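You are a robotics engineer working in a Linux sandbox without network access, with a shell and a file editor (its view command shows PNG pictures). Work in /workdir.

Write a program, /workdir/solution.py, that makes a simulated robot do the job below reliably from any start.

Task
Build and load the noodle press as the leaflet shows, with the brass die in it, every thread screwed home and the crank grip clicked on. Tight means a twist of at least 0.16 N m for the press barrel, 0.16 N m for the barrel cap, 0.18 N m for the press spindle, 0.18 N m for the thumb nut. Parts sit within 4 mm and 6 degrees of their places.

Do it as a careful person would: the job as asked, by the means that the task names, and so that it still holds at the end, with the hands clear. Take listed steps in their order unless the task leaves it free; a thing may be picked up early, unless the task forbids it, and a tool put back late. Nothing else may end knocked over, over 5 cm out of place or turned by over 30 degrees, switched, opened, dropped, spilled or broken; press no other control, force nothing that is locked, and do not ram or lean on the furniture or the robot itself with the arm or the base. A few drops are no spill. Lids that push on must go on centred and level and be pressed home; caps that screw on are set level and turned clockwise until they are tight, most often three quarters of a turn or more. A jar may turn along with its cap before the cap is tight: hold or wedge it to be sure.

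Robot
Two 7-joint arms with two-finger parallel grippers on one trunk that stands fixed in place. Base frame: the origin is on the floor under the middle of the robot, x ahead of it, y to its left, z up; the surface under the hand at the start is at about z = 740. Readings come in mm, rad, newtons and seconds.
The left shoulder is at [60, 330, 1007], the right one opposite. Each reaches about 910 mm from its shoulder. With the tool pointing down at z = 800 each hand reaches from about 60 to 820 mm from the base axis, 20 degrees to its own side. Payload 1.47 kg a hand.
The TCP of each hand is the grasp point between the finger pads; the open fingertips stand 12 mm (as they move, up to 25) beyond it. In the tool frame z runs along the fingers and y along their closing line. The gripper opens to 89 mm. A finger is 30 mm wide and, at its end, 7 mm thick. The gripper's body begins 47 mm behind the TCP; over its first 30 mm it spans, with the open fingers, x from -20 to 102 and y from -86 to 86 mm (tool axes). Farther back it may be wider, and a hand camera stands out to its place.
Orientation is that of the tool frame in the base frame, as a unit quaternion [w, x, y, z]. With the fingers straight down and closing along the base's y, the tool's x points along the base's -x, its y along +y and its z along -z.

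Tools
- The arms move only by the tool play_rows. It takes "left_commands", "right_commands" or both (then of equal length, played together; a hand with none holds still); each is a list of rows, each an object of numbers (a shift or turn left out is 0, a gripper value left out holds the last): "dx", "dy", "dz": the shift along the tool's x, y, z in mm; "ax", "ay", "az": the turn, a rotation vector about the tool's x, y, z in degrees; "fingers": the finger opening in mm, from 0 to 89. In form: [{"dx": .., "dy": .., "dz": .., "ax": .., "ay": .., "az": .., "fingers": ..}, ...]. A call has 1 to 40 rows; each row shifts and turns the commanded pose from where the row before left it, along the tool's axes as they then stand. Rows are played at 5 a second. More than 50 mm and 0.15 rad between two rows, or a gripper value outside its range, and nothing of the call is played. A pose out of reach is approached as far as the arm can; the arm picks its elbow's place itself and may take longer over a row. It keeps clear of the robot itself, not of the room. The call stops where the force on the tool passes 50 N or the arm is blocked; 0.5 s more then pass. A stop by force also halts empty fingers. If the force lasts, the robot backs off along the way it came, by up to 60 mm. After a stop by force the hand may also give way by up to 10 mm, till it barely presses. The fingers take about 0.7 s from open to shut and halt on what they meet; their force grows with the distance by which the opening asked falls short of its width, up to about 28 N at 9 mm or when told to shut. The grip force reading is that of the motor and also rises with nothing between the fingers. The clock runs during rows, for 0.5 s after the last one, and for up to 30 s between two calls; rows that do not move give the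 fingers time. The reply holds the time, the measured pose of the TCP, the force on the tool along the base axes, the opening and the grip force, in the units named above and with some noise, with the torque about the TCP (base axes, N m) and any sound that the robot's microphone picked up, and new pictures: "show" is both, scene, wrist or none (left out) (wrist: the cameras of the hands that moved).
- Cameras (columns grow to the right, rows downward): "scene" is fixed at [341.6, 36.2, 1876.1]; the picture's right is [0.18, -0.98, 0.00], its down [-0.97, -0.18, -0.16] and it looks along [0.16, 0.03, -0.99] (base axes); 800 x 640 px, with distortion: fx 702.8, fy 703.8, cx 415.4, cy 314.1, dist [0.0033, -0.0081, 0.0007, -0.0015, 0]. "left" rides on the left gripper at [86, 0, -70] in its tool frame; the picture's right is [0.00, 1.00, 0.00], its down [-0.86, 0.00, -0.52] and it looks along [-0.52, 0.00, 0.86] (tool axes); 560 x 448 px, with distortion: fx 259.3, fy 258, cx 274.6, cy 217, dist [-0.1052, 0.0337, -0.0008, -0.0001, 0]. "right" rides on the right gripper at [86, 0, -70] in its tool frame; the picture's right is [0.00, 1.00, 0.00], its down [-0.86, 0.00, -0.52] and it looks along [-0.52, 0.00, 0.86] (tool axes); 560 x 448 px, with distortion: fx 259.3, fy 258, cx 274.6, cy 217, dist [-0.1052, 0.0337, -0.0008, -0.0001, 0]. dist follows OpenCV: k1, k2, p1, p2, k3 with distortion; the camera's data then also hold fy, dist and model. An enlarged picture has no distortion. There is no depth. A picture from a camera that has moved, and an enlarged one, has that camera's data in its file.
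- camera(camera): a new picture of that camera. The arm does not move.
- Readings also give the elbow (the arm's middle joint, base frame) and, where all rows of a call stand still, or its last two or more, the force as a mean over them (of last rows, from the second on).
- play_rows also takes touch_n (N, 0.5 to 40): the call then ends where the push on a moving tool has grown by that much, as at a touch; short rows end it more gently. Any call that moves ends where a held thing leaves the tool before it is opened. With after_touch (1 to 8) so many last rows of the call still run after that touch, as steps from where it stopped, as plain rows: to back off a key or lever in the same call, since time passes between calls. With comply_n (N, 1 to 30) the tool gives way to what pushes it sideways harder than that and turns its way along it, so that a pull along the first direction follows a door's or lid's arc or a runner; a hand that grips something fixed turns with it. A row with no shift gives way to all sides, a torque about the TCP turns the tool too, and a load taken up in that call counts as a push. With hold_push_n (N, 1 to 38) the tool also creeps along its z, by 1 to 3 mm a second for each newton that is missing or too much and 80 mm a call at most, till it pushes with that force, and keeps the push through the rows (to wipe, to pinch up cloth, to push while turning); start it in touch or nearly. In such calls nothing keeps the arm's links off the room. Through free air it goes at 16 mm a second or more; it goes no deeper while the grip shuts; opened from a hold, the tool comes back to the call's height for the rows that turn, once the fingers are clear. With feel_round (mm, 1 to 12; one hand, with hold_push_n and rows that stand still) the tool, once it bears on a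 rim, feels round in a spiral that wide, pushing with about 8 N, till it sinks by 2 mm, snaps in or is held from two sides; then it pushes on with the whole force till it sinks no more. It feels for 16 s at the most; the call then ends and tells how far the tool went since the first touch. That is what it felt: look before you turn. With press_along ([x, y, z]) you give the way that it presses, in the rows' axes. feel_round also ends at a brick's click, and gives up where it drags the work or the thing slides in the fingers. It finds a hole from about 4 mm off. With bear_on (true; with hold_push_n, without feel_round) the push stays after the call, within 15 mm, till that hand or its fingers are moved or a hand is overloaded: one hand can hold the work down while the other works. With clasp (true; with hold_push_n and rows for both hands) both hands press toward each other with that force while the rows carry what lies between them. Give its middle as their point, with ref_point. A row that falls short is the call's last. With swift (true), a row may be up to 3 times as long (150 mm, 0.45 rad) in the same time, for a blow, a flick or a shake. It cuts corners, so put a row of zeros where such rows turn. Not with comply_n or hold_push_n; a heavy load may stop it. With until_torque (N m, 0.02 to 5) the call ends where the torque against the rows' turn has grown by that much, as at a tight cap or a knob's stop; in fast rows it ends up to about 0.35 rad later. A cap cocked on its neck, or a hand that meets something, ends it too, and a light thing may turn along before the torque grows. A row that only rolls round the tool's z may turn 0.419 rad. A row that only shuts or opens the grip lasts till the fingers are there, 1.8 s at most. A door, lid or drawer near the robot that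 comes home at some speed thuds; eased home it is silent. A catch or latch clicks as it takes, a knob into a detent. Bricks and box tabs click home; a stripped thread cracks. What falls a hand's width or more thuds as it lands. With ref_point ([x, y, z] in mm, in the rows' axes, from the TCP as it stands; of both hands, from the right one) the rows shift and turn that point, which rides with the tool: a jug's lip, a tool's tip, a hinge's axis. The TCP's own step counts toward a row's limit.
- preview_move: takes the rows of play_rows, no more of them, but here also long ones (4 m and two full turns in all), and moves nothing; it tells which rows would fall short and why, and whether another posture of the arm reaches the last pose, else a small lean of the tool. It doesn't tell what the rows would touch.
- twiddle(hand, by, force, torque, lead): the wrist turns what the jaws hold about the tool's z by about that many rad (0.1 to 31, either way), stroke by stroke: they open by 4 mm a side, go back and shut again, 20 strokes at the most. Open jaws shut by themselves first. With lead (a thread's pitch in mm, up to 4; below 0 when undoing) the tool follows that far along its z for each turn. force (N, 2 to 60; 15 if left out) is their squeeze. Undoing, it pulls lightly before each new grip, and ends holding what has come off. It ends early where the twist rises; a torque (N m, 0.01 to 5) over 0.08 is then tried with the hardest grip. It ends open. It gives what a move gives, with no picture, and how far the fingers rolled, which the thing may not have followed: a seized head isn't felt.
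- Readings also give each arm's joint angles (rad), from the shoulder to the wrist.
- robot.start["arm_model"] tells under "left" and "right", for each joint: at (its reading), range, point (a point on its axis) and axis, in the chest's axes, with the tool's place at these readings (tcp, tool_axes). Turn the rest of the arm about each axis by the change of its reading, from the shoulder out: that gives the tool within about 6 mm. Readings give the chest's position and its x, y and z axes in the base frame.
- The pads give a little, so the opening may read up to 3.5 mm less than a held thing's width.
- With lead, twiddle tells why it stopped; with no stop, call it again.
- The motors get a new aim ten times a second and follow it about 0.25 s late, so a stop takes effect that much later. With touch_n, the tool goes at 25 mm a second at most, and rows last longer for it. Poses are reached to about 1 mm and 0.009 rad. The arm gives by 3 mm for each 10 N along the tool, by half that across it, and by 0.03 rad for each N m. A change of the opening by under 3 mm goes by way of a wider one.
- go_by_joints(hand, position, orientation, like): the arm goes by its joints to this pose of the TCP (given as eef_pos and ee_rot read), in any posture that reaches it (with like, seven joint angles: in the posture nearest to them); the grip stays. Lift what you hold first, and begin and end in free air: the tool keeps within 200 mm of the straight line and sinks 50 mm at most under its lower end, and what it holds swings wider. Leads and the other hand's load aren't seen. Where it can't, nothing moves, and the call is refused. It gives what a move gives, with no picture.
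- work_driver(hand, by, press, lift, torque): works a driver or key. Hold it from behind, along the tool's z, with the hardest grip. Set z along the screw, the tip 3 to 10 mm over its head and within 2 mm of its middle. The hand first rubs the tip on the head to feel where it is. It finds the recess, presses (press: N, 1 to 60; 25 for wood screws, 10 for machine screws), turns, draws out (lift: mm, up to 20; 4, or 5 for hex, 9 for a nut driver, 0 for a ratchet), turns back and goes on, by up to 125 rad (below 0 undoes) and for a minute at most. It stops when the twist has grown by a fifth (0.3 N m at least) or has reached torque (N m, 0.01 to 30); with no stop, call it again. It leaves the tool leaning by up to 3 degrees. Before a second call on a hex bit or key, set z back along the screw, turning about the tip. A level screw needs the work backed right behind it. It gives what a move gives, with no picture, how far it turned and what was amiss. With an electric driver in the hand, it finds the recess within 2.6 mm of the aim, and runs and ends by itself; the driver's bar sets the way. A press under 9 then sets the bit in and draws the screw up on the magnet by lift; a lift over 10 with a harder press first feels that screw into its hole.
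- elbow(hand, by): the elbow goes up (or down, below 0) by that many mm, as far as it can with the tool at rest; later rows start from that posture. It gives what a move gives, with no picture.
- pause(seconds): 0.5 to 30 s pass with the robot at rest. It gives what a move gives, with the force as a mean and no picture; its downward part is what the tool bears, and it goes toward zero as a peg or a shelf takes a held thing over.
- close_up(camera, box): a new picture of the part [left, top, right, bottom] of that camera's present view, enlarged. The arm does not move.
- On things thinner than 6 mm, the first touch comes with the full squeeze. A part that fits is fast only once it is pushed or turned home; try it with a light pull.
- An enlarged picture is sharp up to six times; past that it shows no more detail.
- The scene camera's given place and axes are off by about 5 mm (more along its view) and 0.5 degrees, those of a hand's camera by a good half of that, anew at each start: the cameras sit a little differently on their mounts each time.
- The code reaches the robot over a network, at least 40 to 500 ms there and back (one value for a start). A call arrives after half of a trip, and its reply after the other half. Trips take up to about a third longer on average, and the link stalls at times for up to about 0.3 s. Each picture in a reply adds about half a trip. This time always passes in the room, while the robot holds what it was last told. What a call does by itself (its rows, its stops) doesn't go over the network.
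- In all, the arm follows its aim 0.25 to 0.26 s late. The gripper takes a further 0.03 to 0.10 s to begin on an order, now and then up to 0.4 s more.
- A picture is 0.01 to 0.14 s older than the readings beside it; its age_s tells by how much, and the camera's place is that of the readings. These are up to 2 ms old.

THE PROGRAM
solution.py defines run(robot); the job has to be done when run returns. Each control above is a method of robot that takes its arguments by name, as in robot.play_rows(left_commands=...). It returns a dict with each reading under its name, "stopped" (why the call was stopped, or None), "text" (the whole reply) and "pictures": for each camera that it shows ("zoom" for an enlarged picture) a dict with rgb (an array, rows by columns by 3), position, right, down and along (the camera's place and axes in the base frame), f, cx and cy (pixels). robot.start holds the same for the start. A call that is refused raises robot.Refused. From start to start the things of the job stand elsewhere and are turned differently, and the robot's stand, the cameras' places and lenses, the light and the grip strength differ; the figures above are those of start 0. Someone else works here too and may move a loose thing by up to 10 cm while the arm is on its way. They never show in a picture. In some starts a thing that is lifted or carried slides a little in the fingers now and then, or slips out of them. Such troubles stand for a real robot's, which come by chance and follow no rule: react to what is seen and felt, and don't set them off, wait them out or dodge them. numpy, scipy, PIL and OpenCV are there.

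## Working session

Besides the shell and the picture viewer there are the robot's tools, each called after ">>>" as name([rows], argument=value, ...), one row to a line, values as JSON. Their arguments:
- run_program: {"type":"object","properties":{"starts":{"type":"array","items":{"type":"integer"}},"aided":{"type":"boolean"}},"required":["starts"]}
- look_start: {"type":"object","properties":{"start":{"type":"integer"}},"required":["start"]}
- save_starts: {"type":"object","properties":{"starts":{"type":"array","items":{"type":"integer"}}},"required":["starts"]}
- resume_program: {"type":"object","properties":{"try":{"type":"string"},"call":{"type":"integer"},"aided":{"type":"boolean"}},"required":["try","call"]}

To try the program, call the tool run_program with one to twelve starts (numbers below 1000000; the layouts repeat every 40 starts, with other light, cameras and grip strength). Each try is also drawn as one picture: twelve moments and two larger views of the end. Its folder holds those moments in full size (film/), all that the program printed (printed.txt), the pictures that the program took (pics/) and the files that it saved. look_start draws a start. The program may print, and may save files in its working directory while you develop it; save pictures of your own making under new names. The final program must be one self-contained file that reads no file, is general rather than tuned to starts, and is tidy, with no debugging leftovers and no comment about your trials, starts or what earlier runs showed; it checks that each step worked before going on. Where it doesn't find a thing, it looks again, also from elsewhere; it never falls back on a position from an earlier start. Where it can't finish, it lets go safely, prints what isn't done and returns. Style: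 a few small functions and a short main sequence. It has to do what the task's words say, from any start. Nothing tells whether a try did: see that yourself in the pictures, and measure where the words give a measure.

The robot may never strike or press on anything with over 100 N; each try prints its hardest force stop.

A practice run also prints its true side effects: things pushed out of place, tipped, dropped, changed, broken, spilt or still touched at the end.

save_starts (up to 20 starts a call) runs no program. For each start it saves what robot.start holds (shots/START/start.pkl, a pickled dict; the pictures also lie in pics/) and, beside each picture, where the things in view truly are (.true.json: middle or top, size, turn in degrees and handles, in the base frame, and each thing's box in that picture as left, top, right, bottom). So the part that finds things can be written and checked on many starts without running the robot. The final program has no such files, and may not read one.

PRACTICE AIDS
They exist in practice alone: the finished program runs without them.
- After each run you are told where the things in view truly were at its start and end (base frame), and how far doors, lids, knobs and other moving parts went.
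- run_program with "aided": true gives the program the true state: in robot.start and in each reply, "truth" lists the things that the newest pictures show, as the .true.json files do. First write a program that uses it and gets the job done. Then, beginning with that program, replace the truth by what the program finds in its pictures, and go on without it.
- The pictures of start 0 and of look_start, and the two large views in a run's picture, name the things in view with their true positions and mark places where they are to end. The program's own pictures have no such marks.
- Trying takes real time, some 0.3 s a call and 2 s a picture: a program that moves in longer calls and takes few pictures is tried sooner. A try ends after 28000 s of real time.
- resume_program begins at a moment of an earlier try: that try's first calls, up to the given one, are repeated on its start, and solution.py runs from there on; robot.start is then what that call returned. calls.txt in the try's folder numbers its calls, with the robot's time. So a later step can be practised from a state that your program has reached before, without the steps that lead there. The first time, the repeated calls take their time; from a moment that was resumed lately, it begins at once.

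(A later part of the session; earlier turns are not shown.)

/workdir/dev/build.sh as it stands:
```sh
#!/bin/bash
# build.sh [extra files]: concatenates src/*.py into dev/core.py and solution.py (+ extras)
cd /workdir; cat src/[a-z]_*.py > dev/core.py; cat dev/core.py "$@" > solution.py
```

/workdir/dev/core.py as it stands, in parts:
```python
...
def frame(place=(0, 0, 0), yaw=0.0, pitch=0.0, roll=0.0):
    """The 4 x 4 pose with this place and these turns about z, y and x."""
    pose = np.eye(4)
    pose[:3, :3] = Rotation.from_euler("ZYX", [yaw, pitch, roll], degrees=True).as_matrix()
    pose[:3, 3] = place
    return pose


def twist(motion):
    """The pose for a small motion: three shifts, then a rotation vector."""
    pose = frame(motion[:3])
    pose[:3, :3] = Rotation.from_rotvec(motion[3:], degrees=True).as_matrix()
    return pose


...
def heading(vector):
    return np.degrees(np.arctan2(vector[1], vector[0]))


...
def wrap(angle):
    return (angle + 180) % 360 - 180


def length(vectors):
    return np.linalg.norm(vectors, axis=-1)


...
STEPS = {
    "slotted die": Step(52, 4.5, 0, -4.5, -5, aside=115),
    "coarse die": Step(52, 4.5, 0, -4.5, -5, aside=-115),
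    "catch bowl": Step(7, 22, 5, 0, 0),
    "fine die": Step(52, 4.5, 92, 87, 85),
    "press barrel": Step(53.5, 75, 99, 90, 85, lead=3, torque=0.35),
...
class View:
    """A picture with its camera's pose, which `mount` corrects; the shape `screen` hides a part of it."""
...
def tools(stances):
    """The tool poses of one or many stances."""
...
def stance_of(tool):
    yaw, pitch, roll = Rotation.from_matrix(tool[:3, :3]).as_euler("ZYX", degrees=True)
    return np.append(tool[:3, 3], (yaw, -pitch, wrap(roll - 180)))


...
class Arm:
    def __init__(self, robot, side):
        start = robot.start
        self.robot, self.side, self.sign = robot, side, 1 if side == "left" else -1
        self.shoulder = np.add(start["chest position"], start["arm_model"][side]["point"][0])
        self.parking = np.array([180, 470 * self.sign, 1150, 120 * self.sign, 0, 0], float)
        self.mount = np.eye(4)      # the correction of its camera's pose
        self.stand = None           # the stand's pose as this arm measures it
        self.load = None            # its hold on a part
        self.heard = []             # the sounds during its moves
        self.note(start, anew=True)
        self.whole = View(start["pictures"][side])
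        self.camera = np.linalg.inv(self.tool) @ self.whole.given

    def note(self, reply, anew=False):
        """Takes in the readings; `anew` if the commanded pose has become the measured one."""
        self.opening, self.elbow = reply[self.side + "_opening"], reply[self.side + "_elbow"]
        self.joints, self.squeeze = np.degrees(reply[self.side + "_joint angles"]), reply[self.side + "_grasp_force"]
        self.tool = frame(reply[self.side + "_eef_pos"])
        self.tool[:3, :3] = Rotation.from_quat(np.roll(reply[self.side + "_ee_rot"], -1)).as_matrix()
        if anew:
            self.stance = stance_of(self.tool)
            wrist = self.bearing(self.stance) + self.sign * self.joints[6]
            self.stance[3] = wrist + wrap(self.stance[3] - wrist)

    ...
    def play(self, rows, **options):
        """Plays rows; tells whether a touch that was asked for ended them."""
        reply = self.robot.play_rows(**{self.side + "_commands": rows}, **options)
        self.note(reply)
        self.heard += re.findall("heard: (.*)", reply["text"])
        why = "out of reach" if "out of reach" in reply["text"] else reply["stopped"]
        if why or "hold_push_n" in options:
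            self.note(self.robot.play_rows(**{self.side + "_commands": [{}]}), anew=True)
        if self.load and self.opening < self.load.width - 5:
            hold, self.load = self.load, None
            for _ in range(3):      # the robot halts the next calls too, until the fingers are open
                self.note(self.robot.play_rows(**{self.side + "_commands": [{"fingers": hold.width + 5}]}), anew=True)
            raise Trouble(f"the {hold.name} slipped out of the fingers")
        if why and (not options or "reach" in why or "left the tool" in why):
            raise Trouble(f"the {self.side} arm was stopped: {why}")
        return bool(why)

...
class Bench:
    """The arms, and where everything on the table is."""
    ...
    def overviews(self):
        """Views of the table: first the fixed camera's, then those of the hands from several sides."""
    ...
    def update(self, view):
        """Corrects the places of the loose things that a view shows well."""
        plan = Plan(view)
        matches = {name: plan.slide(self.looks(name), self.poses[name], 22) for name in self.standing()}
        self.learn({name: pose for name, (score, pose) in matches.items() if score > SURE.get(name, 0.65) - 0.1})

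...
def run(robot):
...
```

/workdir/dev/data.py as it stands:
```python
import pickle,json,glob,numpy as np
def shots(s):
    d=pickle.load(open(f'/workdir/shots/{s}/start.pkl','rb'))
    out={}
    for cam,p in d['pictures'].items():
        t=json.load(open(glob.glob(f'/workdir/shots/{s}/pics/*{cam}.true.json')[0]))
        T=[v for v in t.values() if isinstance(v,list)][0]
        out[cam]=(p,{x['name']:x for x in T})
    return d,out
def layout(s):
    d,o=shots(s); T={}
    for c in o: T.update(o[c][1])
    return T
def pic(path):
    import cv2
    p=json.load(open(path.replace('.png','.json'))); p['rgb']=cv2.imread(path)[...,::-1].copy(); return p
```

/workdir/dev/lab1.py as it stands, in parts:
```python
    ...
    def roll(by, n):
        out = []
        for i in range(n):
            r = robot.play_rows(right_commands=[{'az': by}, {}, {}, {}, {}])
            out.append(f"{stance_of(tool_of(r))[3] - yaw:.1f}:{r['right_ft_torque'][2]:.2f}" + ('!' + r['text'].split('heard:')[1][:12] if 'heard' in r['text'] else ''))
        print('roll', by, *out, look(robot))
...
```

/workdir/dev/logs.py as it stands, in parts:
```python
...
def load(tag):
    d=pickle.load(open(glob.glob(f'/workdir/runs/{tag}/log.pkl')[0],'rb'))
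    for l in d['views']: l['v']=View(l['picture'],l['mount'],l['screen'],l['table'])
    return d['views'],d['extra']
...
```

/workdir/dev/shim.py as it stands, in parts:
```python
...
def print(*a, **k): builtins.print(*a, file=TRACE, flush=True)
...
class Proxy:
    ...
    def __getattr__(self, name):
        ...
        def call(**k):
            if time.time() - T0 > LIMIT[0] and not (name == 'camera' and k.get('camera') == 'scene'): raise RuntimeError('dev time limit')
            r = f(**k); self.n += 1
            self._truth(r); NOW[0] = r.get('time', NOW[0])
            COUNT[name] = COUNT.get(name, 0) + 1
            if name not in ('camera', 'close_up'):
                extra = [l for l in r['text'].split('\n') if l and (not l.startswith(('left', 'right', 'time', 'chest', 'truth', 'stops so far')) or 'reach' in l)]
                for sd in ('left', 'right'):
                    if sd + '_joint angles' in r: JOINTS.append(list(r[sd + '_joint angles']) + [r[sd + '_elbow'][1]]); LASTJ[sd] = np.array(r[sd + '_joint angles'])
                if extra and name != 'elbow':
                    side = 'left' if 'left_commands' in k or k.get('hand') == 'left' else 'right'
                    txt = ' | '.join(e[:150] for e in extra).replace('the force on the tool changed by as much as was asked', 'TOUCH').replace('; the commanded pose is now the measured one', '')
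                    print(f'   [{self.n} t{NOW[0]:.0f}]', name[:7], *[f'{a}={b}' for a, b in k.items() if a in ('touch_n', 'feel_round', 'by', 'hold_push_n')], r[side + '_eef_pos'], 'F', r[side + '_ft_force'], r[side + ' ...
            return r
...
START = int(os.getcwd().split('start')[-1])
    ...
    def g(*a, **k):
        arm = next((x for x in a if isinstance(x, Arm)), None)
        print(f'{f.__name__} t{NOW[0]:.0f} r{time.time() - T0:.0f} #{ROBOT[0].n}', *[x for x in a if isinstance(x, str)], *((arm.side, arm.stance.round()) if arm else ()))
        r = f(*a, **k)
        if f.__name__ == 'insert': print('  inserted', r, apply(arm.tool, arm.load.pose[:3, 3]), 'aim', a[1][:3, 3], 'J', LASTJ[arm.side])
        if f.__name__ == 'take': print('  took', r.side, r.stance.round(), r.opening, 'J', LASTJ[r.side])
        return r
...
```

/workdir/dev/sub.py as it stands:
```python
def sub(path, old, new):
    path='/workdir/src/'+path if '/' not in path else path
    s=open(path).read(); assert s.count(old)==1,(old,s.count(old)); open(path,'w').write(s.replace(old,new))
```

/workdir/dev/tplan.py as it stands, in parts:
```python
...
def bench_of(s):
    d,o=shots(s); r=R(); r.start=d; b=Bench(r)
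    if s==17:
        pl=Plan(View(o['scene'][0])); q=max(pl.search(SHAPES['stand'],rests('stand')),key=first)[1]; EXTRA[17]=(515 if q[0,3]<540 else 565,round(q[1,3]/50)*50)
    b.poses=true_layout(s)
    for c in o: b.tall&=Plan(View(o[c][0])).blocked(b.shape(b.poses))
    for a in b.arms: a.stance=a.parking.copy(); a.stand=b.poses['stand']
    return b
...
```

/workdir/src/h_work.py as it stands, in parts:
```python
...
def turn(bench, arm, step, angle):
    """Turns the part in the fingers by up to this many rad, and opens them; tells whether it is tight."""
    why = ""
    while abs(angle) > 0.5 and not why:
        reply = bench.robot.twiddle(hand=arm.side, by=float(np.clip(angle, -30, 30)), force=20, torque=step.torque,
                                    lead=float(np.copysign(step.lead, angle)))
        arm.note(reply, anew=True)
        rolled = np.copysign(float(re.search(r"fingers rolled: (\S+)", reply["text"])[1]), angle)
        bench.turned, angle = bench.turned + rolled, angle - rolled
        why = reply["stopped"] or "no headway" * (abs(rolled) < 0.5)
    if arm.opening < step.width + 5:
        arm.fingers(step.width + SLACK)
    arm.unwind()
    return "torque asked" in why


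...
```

>>> run_program(starts=[216,211,42,166,208,53,127,130,172,175,200,204], aided=true)

```text
start 216: the program ran to its end; ended at 1100 s after 516 calls; force stops 0; side effects: none; picture: runs/039_start216/film.png
truly, at the start (base frame, mm): catch bowl middle [388.0, 137.0, 763.0], turned -19.0 degrees; fine die middle [611.0, 86.0, 747.0], turned -175.0 degrees; slotted die middle [615.0, 407.0, 747.0], turned 76.0 degrees; coarse die middle [450.0, 255.0, 747.0], turned -15.0 degrees; rice dough middle [689.0, 10.0, 769.0], turned -2.0 degrees; press piston middle [648.0, -258.0, 755.0], turned -49.0 degrees; press crank middle [762.0, -294.0, 759.0], turned 13.0 degrees; press barrel middle [793.0, -46.0, 792.0], turned 105.0 degrees; barrel cap middle [361.0, -56.0, 754.0], turned 176.0 degrees; press spindle middle [666.0, -62.0, 799.0], turned -88.0 degrees; thumb nut middle [762.0, -177.0, 747.0], turned 49.0 degrees; crank grip middle [669.0, -146.0, 791.0], turned -88.0 degrees
truly, at the end (base frame, mm): catch bowl middle [516.0, 0.0, 783.0], turned -63.0 degrees; slotted die middle [515.0, 114.0, 762.0], turned 150.0 degrees; coarse die middle [515.0, -115.0, 762.0], turned -1.0 degrees; rice dough middle [514.0, 0.0, 888.0], turned 47.0 degrees; press piston middle [515.0, 0.0, 932.0], turned -13.0 degrees; press crank middle [762.0, -294.0, 759.0], turned 13.0 degrees; press barrel middle [515.0, 0.0, 898.0], turned -60.0 degrees; barrel cap middle [515.0, 0.0, 952.0], turned 162.0 degrees; press spindle middle [515.0, 0.0, 1002.0], turned -45.0 degrees; thumb nut middle [762.0, -177.0, 747.0], turned 49.0 degrees; crank grip middle [669.0, -146.0, 791.0], turned -88.0 degrees; spindle rack middle [667.0, -107.0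, 761.0], turned -88.0 degrees; dough saucer middle [490.0, -230.0, 747.0], turned -90.0 degrees
TypeError("can't multiply sequence by non-int of type 'numpy.bool'") t1099 r1596 events 1 BAD crank[ 248 -260 -288]t0 nut[ 248 -177 -301]t0 grip[ 155  -76 -270]t0 (3) crank yaw 13.0

start 211: the program ran to its end; ended at 961 s after 466 calls; force stops 0; side effects: none; picture: runs/039_start211/film.png
truly, at the start (base frame, mm): catch bowl middle [548.0, 215.0, 763.0], turned -89.0 degrees; fine die middle [736.0, 93.0, 747.0], turned 179.0 degrees; slotted die middle [767.0, 172.0, 747.0], turned -178.0 degrees; coarse die middle [665.0, 408.0, 747.0], turned -149.0 degrees; rice dough middle [447.0, 34.0, 769.0], turned -146.0 degrees; press piston middle [477.0, -359.0, 755.0], turned 29.0 degrees; press crank middle [324.0, -142.0, 759.0], turned -126.0 degrees; press barrel middle [477.0, 376.0, 792.0], turned -98.0 degrees; barrel cap middle [673.0, -194.0, 754.0], turned 180.0 degrees; press spindle middle [702.0, -1.0, 799.0], turned -61.0 degrees; thumb nut middle [857.0, -152.0, 747.0], turned 125.0 degrees; crank grip middle [743.0, -75.0, 791.0], turned -61.0 degrees; dough saucer middle [540.0, -230.0, 747.0], turned -90.0 degrees; spindle rack middle [724.0, -40.0, 761.0], turned -61.0 degrees
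truly, at the end (base frame, mm): catch bowl middle [566.0, 0.0, 783.0], turned -119.0 degrees; slotted die middle [565.0, 114.0, 762.0], turned 121.0 degrees; coarse die middle [565.0, -114.0, 762.0], turned 122.0 degrees; rice dough middle [565.0, 0.0, 888.0], turned -142.0 degrees; press piston middle [566.0, 0.0, 932.0], turned 58.0 degrees; press crank middle [324.0, -142.0, 759.0], turned -126.0 degrees; press barrel middle [565.0, 0.0, 898.0], turned 52.0 degrees; barrel cap middle [565.0, 0.0, 952.0], turned -165.0 degrees; press spindle middle [565.0, 0.0, 1001.0], turned -51.0 degrees; thumb nut middle [857.0, -152.0, 747.0], turned 125.0 degrees; crank grip middle [743.0, -75.0, 791.0], turned -61.0 degrees; spindle rack middle [724.0, -41.0, 761.0], turned -61.0 degrees; dough saucer middle [540.0, -230.0, 747.0], turned -90.0 degrees
TypeError("can't multiply sequence by non-int of type 'numpy.bool'") t960 r1519 events 0 BAD crank[-241 -108 -288]t0 nut[ 292 -152 -301]t0 grip[ 178   -5 -270]t0 (3) crank yaw -126.0

start 42: the program ran to its end; ended at 1042 s after 469 calls; force stops 0; side effects: none; picture: runs/039_start42/film.png
truly, at the start (base frame, mm): catch bowl middle [413.0, 20.0, 763.0], turned 165.0 degrees; fine die middle [803.0, 312.0, 747.0], turned -118.0 degrees; slotted die middle [681.0, 452.0, 747.0], turned 48.0 degrees; coarse die middle [448.0, 208.0, 747.0], turned -26.0 degrees; rice dough middle [705.0, -296.0, 769.0], turned 23.0 degrees; press piston middle [478.0, -233.0, 755.0], turned 68.0 degrees; press crank middle [579.0, -249.0, 759.0], turned 67.0 degrees; press barrel middle [669.0, 273.0, 792.0], turned -137.0 degrees; barrel cap middle [673.0, 137.0, 754.0], turned 75.0 degrees; press spindle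 middle [702.0, -40.0, 799.0], turned -89.0 degrees; thumb nut middle [841.0, 75.0, 747.0], turned 118.0 degrees; crank grip middle [703.0, -125.0, 791.0], turned -89.0 degrees; dough saucer middle [540.0, -130.0, 747.0], turned -90.0 degrees; spindle rack middle [703.0, -85.0, 761.0], turned -89.0 degrees
truly, at the end (base frame, mm): catch bowl middle [567.0, 100.0, 783.0], turned -152.0 degrees; slotted die middle [565.0, 214.0, 762.0], turned 123.0 degrees; coarse die middle [564.0, -15.0, 762.0], turned 35.0 degrees; press piston middle [565.0, 100.0, 932.0], turned 98.0 degrees; press crank middle [579.0, -249.0, 759.0], turned 67.0 degrees; press barrel middle [565.0, 100.0, 898.0], turned 15.0 degrees; barrel cap middle [565.0, 100.0, 952.0], turned 59.0 degrees; press spindle middle [565.0, 100.0, 1002.0], turned -59.0 degrees; thumb nut middle [372.0, 1.0, 747.0], turned 87.0 degrees; crank grip middle [703.0, -125.0, 791.0], turned -89.0 degrees; spindle rack middle [703.0, -85.0, 761.0], turned -89.0 degrees; dough saucer middle [540.0, -130.0, 747.0], turned -90.0 degrees
TypeError("can't multiply sequence by non-int of type 'numpy.bool'") t1042 r1631 events 1 BAD crank[  15 -315 -288]t0 nut[-192  -99 -301]t0 grip[ 139 -155 -270]t0 (3) crank yaw 67.0

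start 166: the program ran to its end; ended at 1210 s after 498 calls; force stops 0; side effects: none; picture: runs/039_start166/film.png
truly, at the start (base frame, mm): catch bowl middle [353.0, -5.0, 763.0], turned -77.0 degrees; fine die middle [443.0, 244.0, 747.0], turned 149.0 degrees; slotted die middle [617.0, 225.0, 747.0], turned 73.0 degrees; coarse die middle [645.0, 114.0, 747.0], turned -126.0 degrees; rice dough middle [306.0, -166.0, 769.0], turned 113.0 degrees; press piston middle [639.0, -400.0, 755.0], turned -3.0 degrees; press crank middle [532.0, -476.0, 759.0], turned 92.0 degrees; press barrel middle [665.0, -143.0, 792.0], turned -14.0 degrees; barrel cap middle [785.0, -121.0, 754.0], turned -104.0 degrees; press spindle middle [620.0, -240.0, 799.0], turned -66.0 degrees; thumb nut middle [819.0, -284.0, 747.0], turned 18.0 degrees; crank grip middle [655.0, -318.0, 791.0], turned -66.0 degrees; dough saucer middle [490.0, -330.0, 747.0], turned -90.0 degrees; spindle rack middle [638.0, -281.0, 761.0], turned -66.0 degrees
truly, at the end (base frame, mm): catch bowl middle [517.0, -100.0, 783.0], turned -107.0 degrees; slotted die middle [515.0, 15.0, 762.0], turned 86.0 degrees; coarse die middle [515.0, -215.0, 762.0], turned -51.0 degrees; rice dough middle [516.0, -100.0, 888.0], turned 124.0 degrees; press barrel middle [515.0, -100.0, 898.0], turned -178.0 degrees; barrel cap middle [515.0, -100.0, 952.0], turned -89.0 degrees; press spindle middle [515.0, -100.0, 1002.0], turned -15.0 degrees; thumb nut middle [819.0, -284.0, 747.0], turned 18.0 degrees; crank grip middle [655.0, -318.0, 791.0], turned -66.0 degrees; spindle rack middle [638.0, -281.0, 761.0], turned -66.0 degrees; dough saucer middle [490.0, -330.0, 747.0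], turned -90.0 degrees
TypeError("can't multiply sequence by non-int of type 'numpy.bool'") t1210 r1711 events 2 BAD crank[  17 -342 -288]t0 nut[ 304 -184 -301]t0 grip[ 140 -148 -270]t0 (3) crank yaw 92.0

start 208: the program ran to its end; ended at 1061 s after 492 calls; force stops 0; side effects: none; picture: runs/039_start208/film.png
truly, at the start (base frame, mm): catch bowl middle [400.0, 144.0, 763.0], turned 37.0 degrees; fine die middle [637.0, -37.0, 747.0], turned -84.0 degrees; slotted die middle [616.0, 75.0, 747.0], turned -135.0 degrees; coarse die middle [619.0, 244.0, 747.0], turned 27.0 degrees; rice dough middle [640.0, -354.0, 769.0], turned 173.0 degrees; press piston middle [490.0, -427.0, 755.0], turned 84.0 degrees; press crank middle [380.0, -147.0, 759.0], turned 150.0 degrees; press barrel middle [734.0, 149.0, 792.0], turned -10.0 degrees; barrel cap middle [723.0, -11.0, 754.0], turned 175.0 degrees; press spindle middle [654.0, -117.0, 799.0], turned -85.0 degrees; thumb nut middle [598.0, -469.0, 747.0], turned -28.0 degrees; crank grip middle [661.0, -202.0, 791.0], turned -85.0 degrees; dough saucer middle [490.0, -280.0, 747.0], turned -90.0 degrees; spindle rack middle [658.0, -162.0, 761.0], turned -85.0 degrees
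truly, at the end (base frame, mm): catch bowl middle [517.0, -50.0, 783.0], turned -21.0 degrees; slotted die middle [516.0, 65.0, 762.0], turned -45.0 degrees; coarse die middle [514.0, -166.0, 762.0], turned -48.0 degrees; press piston middle [515.0, -51.0, 932.0], turned 129.0 degrees; press crank middle [380.0, -147.0, 759.0], turned 150.0 degrees; press barrel middle [515.0, -50.0, 898.0], turned 157.0 degrees; barrel cap middle [515.0, -50.0, 952.0], turned 157.0 degrees; press spindle middle [515.0, -50.0, 1002.0], turned -46.0 degrees; thumb nut middle [598.0, -469.0, 747.0], turned -28.0 degrees; crank grip middle [661.0, -202.0, 791.0], turned -85.0 degrees; spindle rack middle [658.0, -162.0, 761.0], turned -85.0 degrees; dough saucer middle [490.0, -280.0, 747.0], turned -90.0 degrees
TypeError("can't multiply sequence by non-int of type 'numpy.bool'") t1060 r1595 events 1 BAD crank[-135  -63 -288]t0 nut[  83 -419 -301]t0 grip[ 147  -82 -270]t0 (3) crank yaw 150.0

start 53: the program ran to its end; ended at 989 s after 430 calls; force stops 0; side effects: none; picture: runs/039_start53/film.png
truly, at the start (base frame, mm): catch bowl middle [526.0, 176.0, 763.0], turned -95.0 degrees; fine die middle [635.0, -11.0, 747.0], turned 67.0 degrees; slotted die middle [382.0, 13.0, 747.0], turned -98.0 degrees; coarse die middle [334.0, 154.0, 747.0], turned -94.0 degrees; rice dough middle [438.0, -500.0, 769.0], turned -141.0 degrees; press piston middle [671.0, -346.0, 755.0], turned -60.0 degrees; press crank middle [753.0, -145.0, 759.0], turned 176.0 degrees; press barrel middle [666.0, 169.0, 792.0], turned 142.0 degrees; barrel cap middle [409.0, -113.0, 754.0], turned 139.0 degrees; press spindle middle [658.0, -128.0, 799.0], turned -109.0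 degrees; thumb nut middle [543.0, -392.0, 747.0], turned -52.0 degrees; crank grip middle [631.0, -208.0, 791.0], turned -109.0 degrees; dough saucer middle [490.0, -280.0, 747.0], turned -90.0 degrees; spindle rack middle [644.0, -170.0, 761.0], turned -109.0 degrees
truly, at the end (base frame, mm): catch bowl middle [517.0, -50.0, 783.0], turned -157.0 degrees; slotted die middle [515.0, 64.0, 762.0], turned -129.0 degrees; coarse die middle [514.0, -164.0, 762.0], turned 116.0 degrees; press piston middle [515.0, -50.0, 932.0], turned -32.0 degrees; press crank middle [753.0, -145.0, 759.0], turned 176.0 degrees; press barrel middle [515.0, -50.0, 898.0], turned -68.0 degrees; barrel cap middle [515.0, -50.0, 952.0], turned -103.0 degrees; press spindle middle [515.0, -50.0, 1002.0], turned -74.0 degrees; thumb nut middle [543.0, -392.0, 747.0], turned -52.0 degrees; crank grip middle [631.0, -208.0, 791.0], turned -109.0 degrees; spindle rack middle [644.0, -170.0, 761.0], turned -109.0 degrees; dough saucer middle [490.0, -280.0, 747.0], turned -90.0 degrees; leaflet middle [865.0, 132.0, 873.0], turned -95.0 degrees
TypeError("can't multiply sequence by non-int of type 'numpy.bool'") t988 r1447 events 0 BAD crank[ 238  -61 -288]t0 nut[  28 -342 -301]t0 grip[ 116  -88 -270]t0 (3) crank yaw 176.0

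start 127: the program ran to its end; ended at 935 s after 422 calls; force stops 0; side effects: none; picture: runs/039_start127/film.png
truly, at the start (base frame, mm): catch bowl middle [602.0, 195.0, 763.0], turned 3.0 degrees; fine die middle [783.0, -75.0, 747.0], turned -128.0 degrees; slotted die middle [744.0, 265.0, 747.0], turned 37.0 degrees; coarse die middle [698.0, 56.0, 747.0], turned 171.0 degrees; rice dough middle [493.0, -326.0, 769.0], turned -157.0 degrees; press piston middle [624.0, -348.0, 755.0], turned 65.0 degrees; press crank middle [743.0, -190.0, 759.0], turned -174.0 degrees; press barrel middle [497.0, 322.0, 792.0], turned -131.0 degrees; barrel cap middle [745.0, -282.0, 754.0], turned -83.0 degrees; press spindle middle [616.0, -139.0, 799.0], turned -81.0 degrees; thumb nut middle [643.0, -19.0, 747.0], turned -117.0 degrees; crank grip middle [629.0, -223.0, 791.0], turned -81.0 degrees; dough saucer middle [490.0, -230.0, 747.0], turned -90.0 degrees
truly, at the end (base frame, mm): catch bowl middle [517.0, 0.0, 783.0], turned -101.0 degrees; slotted die middle [515.0, 114.0, 762.0], turned 126.0 degrees; coarse die middle [515.0, -116.0, 762.0], turned -159.0 degrees; press piston middle [515.0, 0.0, 932.0], turned 94.0 degrees; press crank middle [743.0, -190.0, 759.0], turned -174.0 degrees; press barrel middle [515.0, 0.0, 898.0], turned 24.0 degrees; barrel cap middle [515.0, 0.0, 952.0], turned -54.0 degrees; press spindle middle [515.0, 0.0, 1002.0], turned -46.0 degrees; thumb nut middle [643.0, -19.0, 747.0], turned -117.0 degrees; crank grip middle [629.0, -223.0, 791.0], turned -81.0 degrees; spindle rack middle [623.0, -183.0, 761.0], turned -81.0 degrees; dough saucer middle [490.0, -230.0, 747.0], turned -90.0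 degrees
TypeError("can't multiply sequence by non-int of type 'numpy.bool'") t935 r1515 events 1 BAD crank[ 228 -155 -288]t0 nut[ 128  -18 -301]t0 grip[ 114 -152 -270]t0 (3) crank yaw -174.0

start 130: the program ran to its end; ended at 1183 s after 497 calls; force stops 0; side effects: none; picture: runs/039_start130/film.png
truly, at the start (base frame, mm): catch bowl middle [384.0, 182.0, 763.0], turned -116.0 degrees; fine die middle [783.0, -39.0, 747.0], turned 104.0 degrees; slotted die middle [364.0, 326.0, 747.0], turned 47.0 degrees; coarse die middle [718.0, 278.0, 747.0], turned 37.0 degrees; rice dough middle [395.0, -60.0, 769.0], turned 166.0 degrees; press piston middle [623.0, -443.0, 755.0], turned 131.0 degrees; press crank middle [757.0, -311.0, 759.0], turned 97.0 degrees; press barrel middle [570.0, 393.0, 792.0], turned -164.0 degrees; barrel cap middle [512.0, -515.0, 754.0], turned 57.0 degrees; press spindle middle [651.0, -150.0, 799.0], turned -97.0 degrees; thumb nut middle [702.0, 73.0, 747.0], turned 22.0 degrees; crank grip middle [640.0, -234.0, 791.0], turned -97.0 degrees; dough saucer middle [490.0, -280.0, 747.0], turned -90.0 degrees; spindle rack middle [645.0, -195.0, 761.0], turned -97.0 degrees
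truly, at the end (base frame, mm): catch bowl middle [517.0, -50.0, 783.0], turned -175.0 degrees; slotted die middle [517.0, 63.0, 762.0], turned 123.0 degrees; coarse die middle [515.0, -165.0, 762.0], turned 113.0 degrees; rice dough middle [514.0, -49.0, 888.0], turned -180.0 degrees; press piston middle [515.0, -50.0, 932.0], turned 178.0 degrees; press crank middle [757.0, -311.0, 759.0], turned 97.0 degrees; press barrel middle [515.0, -50.0, 898.0], turned -29.0 degrees; barrel cap middle [515.0, -50.0, 952.0], turned 102.0 degrees; press spindle middle [515.0, -50.0, 1002.0], turned -60.0 degrees; thumb nut middle [702.0, 73.0, 747.0], turned 22.0 degrees; crank grip middle [640.0, -234.0, 791.0], turned -97.0 degrees; spindle rack middle [645.0, -195.0, 761.0], turned -97.0 degrees; dough saucer middle [490.0, -280.0, 747.0], turned -90.0 degrees
TypeError("can't multiply sequence by non-int of type 'numpy.bool'") t1182 r1863 events 1 BAD crank[ 242 -226 -288]t0 nut[ 187  124 -301]t0 grip[ 125 -113 -270]t0 (3) crank yaw 97.0

start 172: the program ran to its end; ended at 886 s after 419 calls; force stops 0; side effects: none; picture: runs/039_start172/film.png
truly, at the start (base frame, mm): catch bowl middle [559.0, 209.0, 763.0], turned 177.0 degrees; fine die middle [720.0, 385.0, 747.0], turned -46.0 degrees; slotted die middle [694.0, 52.0, 747.0], turned -60.0 degrees; coarse die middle [586.0, 345.0, 747.0], turned 58.0 degrees; rice dough middle [352.0, -43.0, 769.0], turned -8.0 degrees; press piston middle [781.0, -204.0, 755.0], turned 123.0 degrees; press crank middle [796.0, -303.0, 759.0], turned 154.0 degrees; press barrel middle [812.0, 10.0, 792.0], turned 90.0 degrees; barrel cap middle [457.0, 41.0, 754.0], turned 48.0 degrees; press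 spindle middle [690.0, -48.0, 799.0], turned -84.0 degrees; thumb nut middle [694.0, -216.0, 747.0], turned -169.0 degrees; crank grip middle [699.0, -132.0, 791.0], turned -84.0 degrees; charcoal basket middle [493.0, -980.0, 768.0], turned -90.0 degrees
truly, at the end (base frame, mm): catch bowl middle [566.0, 0.0, 783.0], turned 165.0 degrees; slotted die middle [566.0, 114.0, 762.0], turned -107.0 degrees; coarse die middle [565.0, -114.0, 762.0], turned -32.0 degrees; press piston middle [565.0, 0.0, 932.0], turned 137.0 degrees; press crank middle [796.0, -303.0, 759.0], turned 154.0 degrees; press barrel middle [565.0, 0.0, 898.0], turned -91.0 degrees; barrel cap middle [565.0, 0.0, 952.0], turned -86.0 degrees; press spindle middle [565.0, 0.0, 1002.0], turned -55.0 degrees; thumb nut middle [694.0, -216.0, 747.0], turned -169.0 degrees; crank grip middle [699.0, -132.0, 791.0], turned -84.0 degrees; spindle rack middle [695.0, -92.0, 761.0], turned -84.0 degrees; dough saucer middle [540.0, -230.0, 747.0], turned -90.0 degrees
TypeError("can't multiply sequence by non-int of type 'numpy.bool'") t886 r1337 events 0 BAD crank[ 231 -269 -288]t0 nut[ 129 -216 -301]t0 grip[ 134  -62 -270]t0 (3) crank yaw 154.0

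start 175: the program ran to its end; ended at 989 s after 430 calls; force stops 0; side effects: none; picture: runs/039_start175/film.png
truly, at the start (base frame, mm): catch bowl middle [429.0, 64.0, 763.0], turned 121.0 degrees; fine die middle [665.0, 27.0, 747.0], turned -30.0 degrees; slotted die middle [602.0, 382.0, 747.0], turned 76.0 degrees; coarse die middle [728.0, 311.0, 747.0], turned 56.0 degrees; rice dough middle [843.0, -121.0, 769.0], turned 27.0 degrees; press piston middle [368.0, -60.0, 755.0], turned -23.0 degrees; press crank middle [799.0, -213.0, 759.0], turned -86.0 degrees; press barrel middle [600.0, 273.0, 792.0], turned 27.0 degrees; barrel cap middle [604.0, -412.0, 754.0], turned 143.0 degrees; press spindle middle [692.0, -151.0, 799.0], turned -114.0 degrees; thumb nut middle [412.0, -397.0, 747.0], turned 152.0 degrees; crank grip middle [658.0, -229.0, 791.0], turned -114.0 degrees; dough saucer middle [540.0, -230.0, 747.0], turned -90.0 degrees; spindle rack middle [674.0, -192.0, 761.0], turned -114.0 degrees
truly, at the end (base frame, mm): catch bowl middle [567.0, 0.0, 783.0], turned 74.0 degrees; slotted die middle [566.0, 115.0, 762.0], turned 121.0 degrees; coarse die middle [565.0, -116.0, 762.0], turned 116.0 degrees; press piston middle [565.0, 0.0, 932.0], turned -36.0 degrees; press crank middle [372.0, 89.0, 759.0], turned -43.0 degrees; press barrel middle [565.0, 0.0, 898.0], turned 175.0 degrees; barrel cap middle [565.0, 0.0, 952.0], turned -175.0 degrees; press spindle middle [565.0, 0.0, 1002.0], turned -85.0 degrees; thumb nut middle [412.0, -397.0, 747.0], turned 152.0 degrees; crank grip middle [657.0, -229.0, 791.0], turned -113.0 degrees; spindle rack middle [673.0, -193.0, 761.0], turned -113.0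 degrees; dough saucer middle [540.0, -230.0, 747.0], turned -90.0 degrees
TypeError("can't multiply sequence by non-int of type 'numpy.bool'") t989 r1570 events 0 BAD crank[-193  123 -288]t0 nut[-153 -397 -301]t0 grip[  92 -159 -270]t0 (3) crank yaw -43.0

start 200: the program ran to its end; ended at 945 s after 451 calls; force stops 0; side effects: none; picture: runs/039_start200/film.png
truly, at the start (base frame, mm): catch bowl middle [391.0, 216.0, 763.0], turned -60.0 degrees; fine die middle [484.0, 483.0, 747.0], turned 169.0 degrees; slotted die middle [661.0, 257.0, 747.0], turned -3.0 degrees; coarse die middle [580.0, 239.0, 747.0], turned -93.0 degrees; rice dough middle [341.0, -232.0, 769.0], turned -139.0 degrees; press piston middle [699.0, -209.0, 755.0], turned 46.0 degrees; press crank middle [603.0, -245.0, 759.0], turned -179.0 degrees; press barrel middle [648.0, 358.0, 792.0], turned -26.0 degrees; barrel cap middle [834.0, -15.0, 754.0], turned 0.0 degrees; press spindle middle [658.0, 54.0, 799.0], turned -111.0 degrees; thumb nut middle [736.0, 38.0, 747.0], turned 93.0 degrees; crank grip middle [628.0, -26.0, 791.0], turned -111.0 degrees; dough saucer middle [490.0, -180.0, 747.0], turned -90.0 degrees; spindle rack middle [642.0, 12.0, 761.0], turned -111.0 degrees
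truly, at the end (base frame, mm): catch bowl middle [516.0, 50.0, 783.0], turned -118.0 degrees; slotted die middle [515.0, 165.0, 762.0], turned 131.0 degrees; coarse die middle [514.0, -64.0, 762.0], turned -123.0 degrees; press piston middle [515.0, 51.0, 932.0], turned 72.0 degrees; press crank middle [603.0, -245.0, 759.0], turned -179.0 degrees; press barrel middle [515.0, 50.0, 898.0], turned 124.0 degrees; barrel cap middle [515.0, 50.0, 952.0], turned 30.0 degrees; press spindle middle [515.0, 50.0, 1002.0], turned -98.0 degrees; thumb nut middle [736.0, 38.0, 747.0], turned 93.0 degrees; crank grip middle [628.0, -25.0, 791.0], turned -111.0 degrees; spindle rack middle [642.0, 12.0, 761.0], turned -111.0 degrees; dough saucer middle [490.0, -180.0, 747.0], turned -90.0 degrees
TypeError("can't multiply sequence by non-int of type 'numpy.bool'") t945 r1465 events 1 BAD crank[  88 -260 -288]t0 nut[ 221  -11 -301]t0 grip[ 113   -4 -270]t0 (3) crank yaw -179.0

start 204: the program ran to its end; ended at 991 s after 418 calls; force stops 0; side effects: none; picture: runs/039_start204/film.png
truly, at the start (base frame, mm): catch bowl middle [388.0, 207.0, 763.0], turned -14.0 degrees; fine die middle [682.0, 288.0, 747.0], turned -52.0 degrees; slotted die middle [544.0, 390.0, 747.0], turned 78.0 degrees; coarse die middle [595.0, 233.0, 747.0], turned -98.0 degrees; rice dough middle [676.0, 102.0, 769.0], turned 151.0 degrees; press piston middle [643.0, -258.0, 755.0], turned -128.0 degrees; press crank middle [365.0, -352.0, 759.0], turned -76.0 degrees; press barrel middle [559.0, 484.0, 792.0], turned 15.0 degrees; barrel cap middle [563.0, -417.0, 754.0], turned -16.0 degrees; press spindle middle [720.0, -6.0, 799.0], turned -110.0 degrees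; thumb nut middle [581.0, -178.0, 747.0], turned 156.0 degrees; crank grip middle [691.0, -86.0, 791.0], turned -110.0 degrees; dough saucer middle [490.0, -180.0, 747.0], turned -90.0 degrees
truly, at the end (base frame, mm): catch bowl middle [517.0, 50.0, 783.0], turned -71.0 degrees; slotted die middle [514.0, 164.0, 762.0], turned -19.0 degrees; coarse die middle [514.0, -66.0, 762.0], turned 130.0 degrees; rice dough middle [516.0, 50.0, 888.0], turned 138.0 degrees; press piston middle [515.0, 51.0, 932.0], turned -88.0 degrees; press crank middle [365.0, -352.0, 759.0], turned -76.0 degrees; press barrel middle [515.0, 50.0, 898.0], turned 150.0 degrees; barrel cap middle [515.0, 50.0, 952.0], turned 45.0 degrees; press spindle middle [515.0, 50.0, 1002.0], turned -71.0 degrees; thumb nut middle [581.0, -178.0, 747.0], turned 156.0 degrees; crank grip middle [691.0, -86.0, 791.0], turned -110.0 degrees; spindle rack middle [705.0, -49.0, 761.0], turned -110.0 degrees; dough saucer middle [490.0, -180.0, 747.0], turned -90.0 degrees
TypeError("can't multiply sequence by non-int of type 'numpy.bool'") t991 r1478 events 0 BAD crank[-150 -368 -288]t0 nut[  66 -228 -301]t0 grip[ 176  -66 -270]t0 (3) crank yaw -76.0
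```

```bash
cd /workdir/dev; cat > /tmp/e2.py <<'E'
from sub import sub
sub('h_work.py', """why = reply["stopped"] or "no headway" * (abs(rolled) < 0.5)""", """why = reply["stopped"] or ("no headway" if abs(rolled) < 0.5 else "")""")
E
PYTHONPATH=. python /tmp/e2.py; cd ..; bash dev/build.sh; grep -h "^!!" runs/039*/trace.txt; cat dev/tplan.py | head -60
```

```text
!! the press barrel is not where it was
!! the coarse die is not where it was
!! the slotted die slipped out of the fingers
!! the press piston slipped out of the fingers
!! the fine die slipped out of the fingers
!! the fine die slipped out of the fingers
!! the press piston slipped out of the fingers
!! the catch bowl is not where it was
"""offline planning test on the true layouts"""
import sys,time,pickle,re
from core import *
from data import *
np.set_printoptions(precision=0,suppress=True,linewidth=200)
class R: pass
def true_layout(s):
    L=layout(s); P={}
    extra=EXTRA.get(s,{})
    for n,t in L.items():
        c=t['centre']
        if n=='press crank': P[n]=frame((c[0],c[1],740),t['yaw'])@frame((-34,0,0))
        elif n=='dough saucer': P['saucer']=frame((c[0],c[1],740)); P['stand']=frame((c[0]+25,c[1]+230,760))
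        elif n=='spindle rack': pass
        else: P[n]=frame((c[0],c[1],t['foot_top_z'][0]))
    if 'stand' not in P: P['stand']=frame((*extra,760)); P['saucer']=frame((extra[0]-25,extra[1]-230,740))
    a,b=P['press spindle'][:3,3],P['crank grip'][:3,3]
    P['rack']=frame((a[0],a[1],740),heading(a-b))@frame((-44.6,0,0))
    return P
EXTRA={7:(515,0)}
def bench_of(s):
    d,o=shots(s); r=R(); r.start=d; b=Bench(r)
    if s==17:
        pl=Plan(View(o['scene'][0])); q=max(pl.search(SHAPES['stand'],rests('stand')),key=first)[1]; EXTRA[17]=(515 if q[0,3]<540 else 565,round(q[1,3]/50)*50)
    b.poses=true_layout(s)
    for c in o: b.tall&=Plan(View(o[c][0])).blocked(b.shape(b.poses))
    for a in b.arms: a.stance=a.parking.copy(); a.stand=b.poses['stand']
    return b
def do(b,n,spot,out):
    ch=choose(b,n,spot)
    if not ch: return False
    _,pick,hold=ch; arm=pick.arm
    w1=route(arm,b.relief(),pick.hover,hold.width+SLACK)
    del b.poses[n]; rel=b.relief(); place=place_approach(b,arm,rel,hold,spot)
    w2=route(arm,rel,place.hover,hold.width,hold.points(),pick.hover)
    b.poses[n]=tidied(n,tools(place.stance)@hold.pose) if spot is not None else seat(b,arm,n,STEPS[n].seat)
    w3=route(arm,b.relief(),arm.parking,hold.width+SLACK,start=place.hover); b.racked.discard(n)
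    out.append(f"{n.split()[-1][:4]} {arm.side[0]}{pick.stance[4]+.01:.0f}/{pick.cost:.0f}+{place.cost:.0f}"+('' if w1 else ' NOWAY1')+('' if w2 else ' NOWAY2')+('' if w3 else ' NOWAY3')+('' if spot is None else f' ->{spot[:2]} w{hold.width}'))
    if spot is None and STEPS[n].lead and not any(best_approach(a,b.relief(n),holds(n)[0],alike(n,seat(b,a,n,STEPS[n].rest))) for a in b.arms): out.append('**NOSCREW**')
    return True
def room(b,n,out,margin=0):
    for o in in_the_way(b,n,margin):
        if not any(do(b,o,sp,out) for sp in spare_spots(b,o)): out.append(f'**cannot stage {o}**')
if __name__=='__main__':
  for s in eval(sys.argv[1]):
    b=bench_of(s); t0=time.time(); out=[]
    for n,st in STEPS.items():
        if n=='press barrel':
            for m in list(STEPS)[5:]: room(b,m,out,12*(b.poses[m][0,3]>b.poses['stand'][0,3] and m not in IN_RACK))
        room(b,n,out)
        if not do(b,n,None,out):
            rel=b.relief(n); pk=[a.side[0] for a in b.arms if any(best_approach(a,rel,h,alike(n,b.poses[n])) for h in holds(n))]
            pl=[a.side[0] for a in b.arms if any(place_approach(b,a,rel,h) for h in holds(n))]
            out.append(f"**{n} FAIL at {b.poses[n][:2,3]} pick{pk} place{pl}**")
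        b.poses[n]=seat(b,b.arms[0],n,st.seat); b.fitted.append(n); b.racked.discard(n)
    print(s,b.poses['stand'][:2,3],round(time.time()-t0),'|'.join(out),flush=True)
```

```bash
cd /workdir/dev; cat > smoke.py <<'E'
"""control-flow smoke test of core.py on an ideal kinematic robot: smoke.py START [p_trouble]"""
import sys, random, core
from core import *
import tplan
S = int(sys.argv[1]); P = float(sys.argv[2]) if len(sys.argv) > 2 else 0; random.seed(S)
start, _ = tplan.shots(S); LAY = tplan.bench_of(S); TRUE = dict(LAY.poses); WIDTH = [0]; B = []
class Mock:
    class Refused(Exception): pass
    def __init__(s):
        s.start = start; s.tool = {}; s.open = dict(left=89., right=89.); s.n = 0
        for a in ('left', 'right'):
            s.tool[a] = frame(start[a + '_eef_pos']); s.tool[a][:3, :3] = Rotation.from_quat(np.roll(start[a + '_ee_rot'], -1)).as_matrix()
    def reply(s, stopped=None, text=''):
        r = dict(stopped=stopped, text=text, pictures={**start['pictures'], 'zoom': start['pictures']['left']}); s.n += 1
        for a, sg in (('left', 1), ('right', -1)):
            t = s.tool[a]; st = stance_of(t); j = np.zeros(7); j[6] = np.radians(sg * wrap(st[3] - heading(st[:2] - (60, 330 * sg))))
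            r |= {a + '_eef_pos': t[:3, 3].tolist(), a + '_ee_rot': np.roll(Rotation.from_matrix(t[:3, :3]).as_quat(), 1), a + '_opening': s.open[a],
                  a + '_elbow': [100, 330 * sg, 1280], a + '_joint angles': j, a + '_grasp_force': 0.}
        return r
    def play_rows(s, **k):
        import json; json.dumps(k)
        a = 'left' if 'left_commands' in k else 'right'; rows = k[a + '_commands']; assert 1 <= len(rows) <= 40
        for r in rows:
            m = np.array([r.get(x, 0) for x in ('dx', 'dy', 'dz', 'ax', 'ay', 'az')], float)
            assert length(m[:3]) <= 50 and length(m[3:]) <= 8.59, m
            s.tool[a] = s.tool[a] @ twist(m)
            if 'fingers' in r: assert 0 <= r['fingers'] <= 89; s.open[a] = r['fingers'] or WIDTH[0]
        return s.reply('touch' if k.get('touch_n') in (2.5, 10) else None, 'heard: snap' * (random.random() < .5 and k.get('touch_n') == 10))
    def go_by_joints(s, hand, position, orientation, like):
        s.tool[hand] = frame(position); s.tool[hand][:3, :3] = Rotation.from_quat(np.roll(orientation, -1)).as_matrix(); return s.reply()
    def twiddle(s, hand, by, force, torque, lead):
        import json; json.dumps([by, force, torque, lead])
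        st = STEPS[B[0].busy]; left = max(2 * np.pi * (st.rest - st.seat) / st.lead - 2 - B[0].turned, 0); r = min(by, 18.3, left)
        s.open[hand] = st.width + 14; x = stance_of(s.tool[hand]); x[3] = heading(x[:2] - (60, 330 if hand == 'left' else -330)) + random.uniform(-170, 170); s.tool[hand] = tools(x)
        return s.reply('the twist at the wrist rose to the torque asked for' if r == left else None, f'fingers rolled: {abs(r)}\n')
    def camera(s, **k): return s.reply()
    close_up = elbow = camera
def survey(b, wanted):
    if not b.poses: b.poses.update(TRUE); b.tall = LAY.tall; B.append(b)
    next(b.overviews())
def calibrate(b, arm): arm.stand = TRUE['stand']
def measure(bench, arm, shape, pose, spans, pivot=None):
    if random.random() < P: return None
    return pose @ frame(yaw=-5) if spans[5] == 30 else pose
def grasp(arm, hold, g=core.grasp): WIDTH[0] = hold.width; g(arm, hold)
def snug(arm, step, g=core.snug): WIDTH[0] = step.width; g(arm, step)
def push(*a, g=core.push): WIDTH[0] = 0; return g(*a)
def let_go(bench, arm, g=core.let_go):
    n = arm.load.name; g(bench, arm); TRUE[n] = bench.poses[n]
def fit(bench, name, g=core.fit): g(bench, name); print(name.split()[-1], end=' ', flush=True)
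def find(b, name, guesses): return guesses[0] if guesses and length((guesses[0] - TRUE[name])[:2, 3]) < 30 else TRUE[name]
Bench.survey, Bench.calibrate, Bench.update, Bench.find = survey, calibrate, lambda *a: 0, find
View.colours, View.table_colour = lambda *a: np.full((5, 3), 100.), lambda s: np.array([60., 120, 80])
core.measure, core.grasp, core.snug, core.push, core.let_go, core.fit = measure, grasp, snug, push, let_go, fit
m = Mock(); core.run(m); print(S, 'calls', m.n)
E
export OMP_NUM_THREADS=1; (timeout 560 python smoke.py 2 0 > /tmp/s1 2>&1 &) ; timeout 560 python smoke.py 11 0.15 > /tmp/s2 2>&1; sleep 5; tail -20 /tmp/s1 /tmp/s2
```

```text
tail: option used in invalid context -- 2
```

```bash
cat /tmp/s1; echo; cat /tmp/s2
```

```text
die die bowl die barrel dough piston cap spindle crank nut grip The press is built and loaded.
2 calls 392

Trying again, because the slotted die is not where it was.
die Trying again, because the coarse die is not where it was.
die bowl die barrel Trying again, because the rice dough is not where it was.
dough piston cap spindle crank Trying again, because the left arm has no free way.
Trying again, because the left arm has no free way.
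Trying again, because the left arm has no free way.
Trying again, because the left arm has no free way.
Trying again, because the left arm has no free way.
Stopped, because the left arm has no free way. Not done: thumb nut, crank grip.
11 calls 430
```

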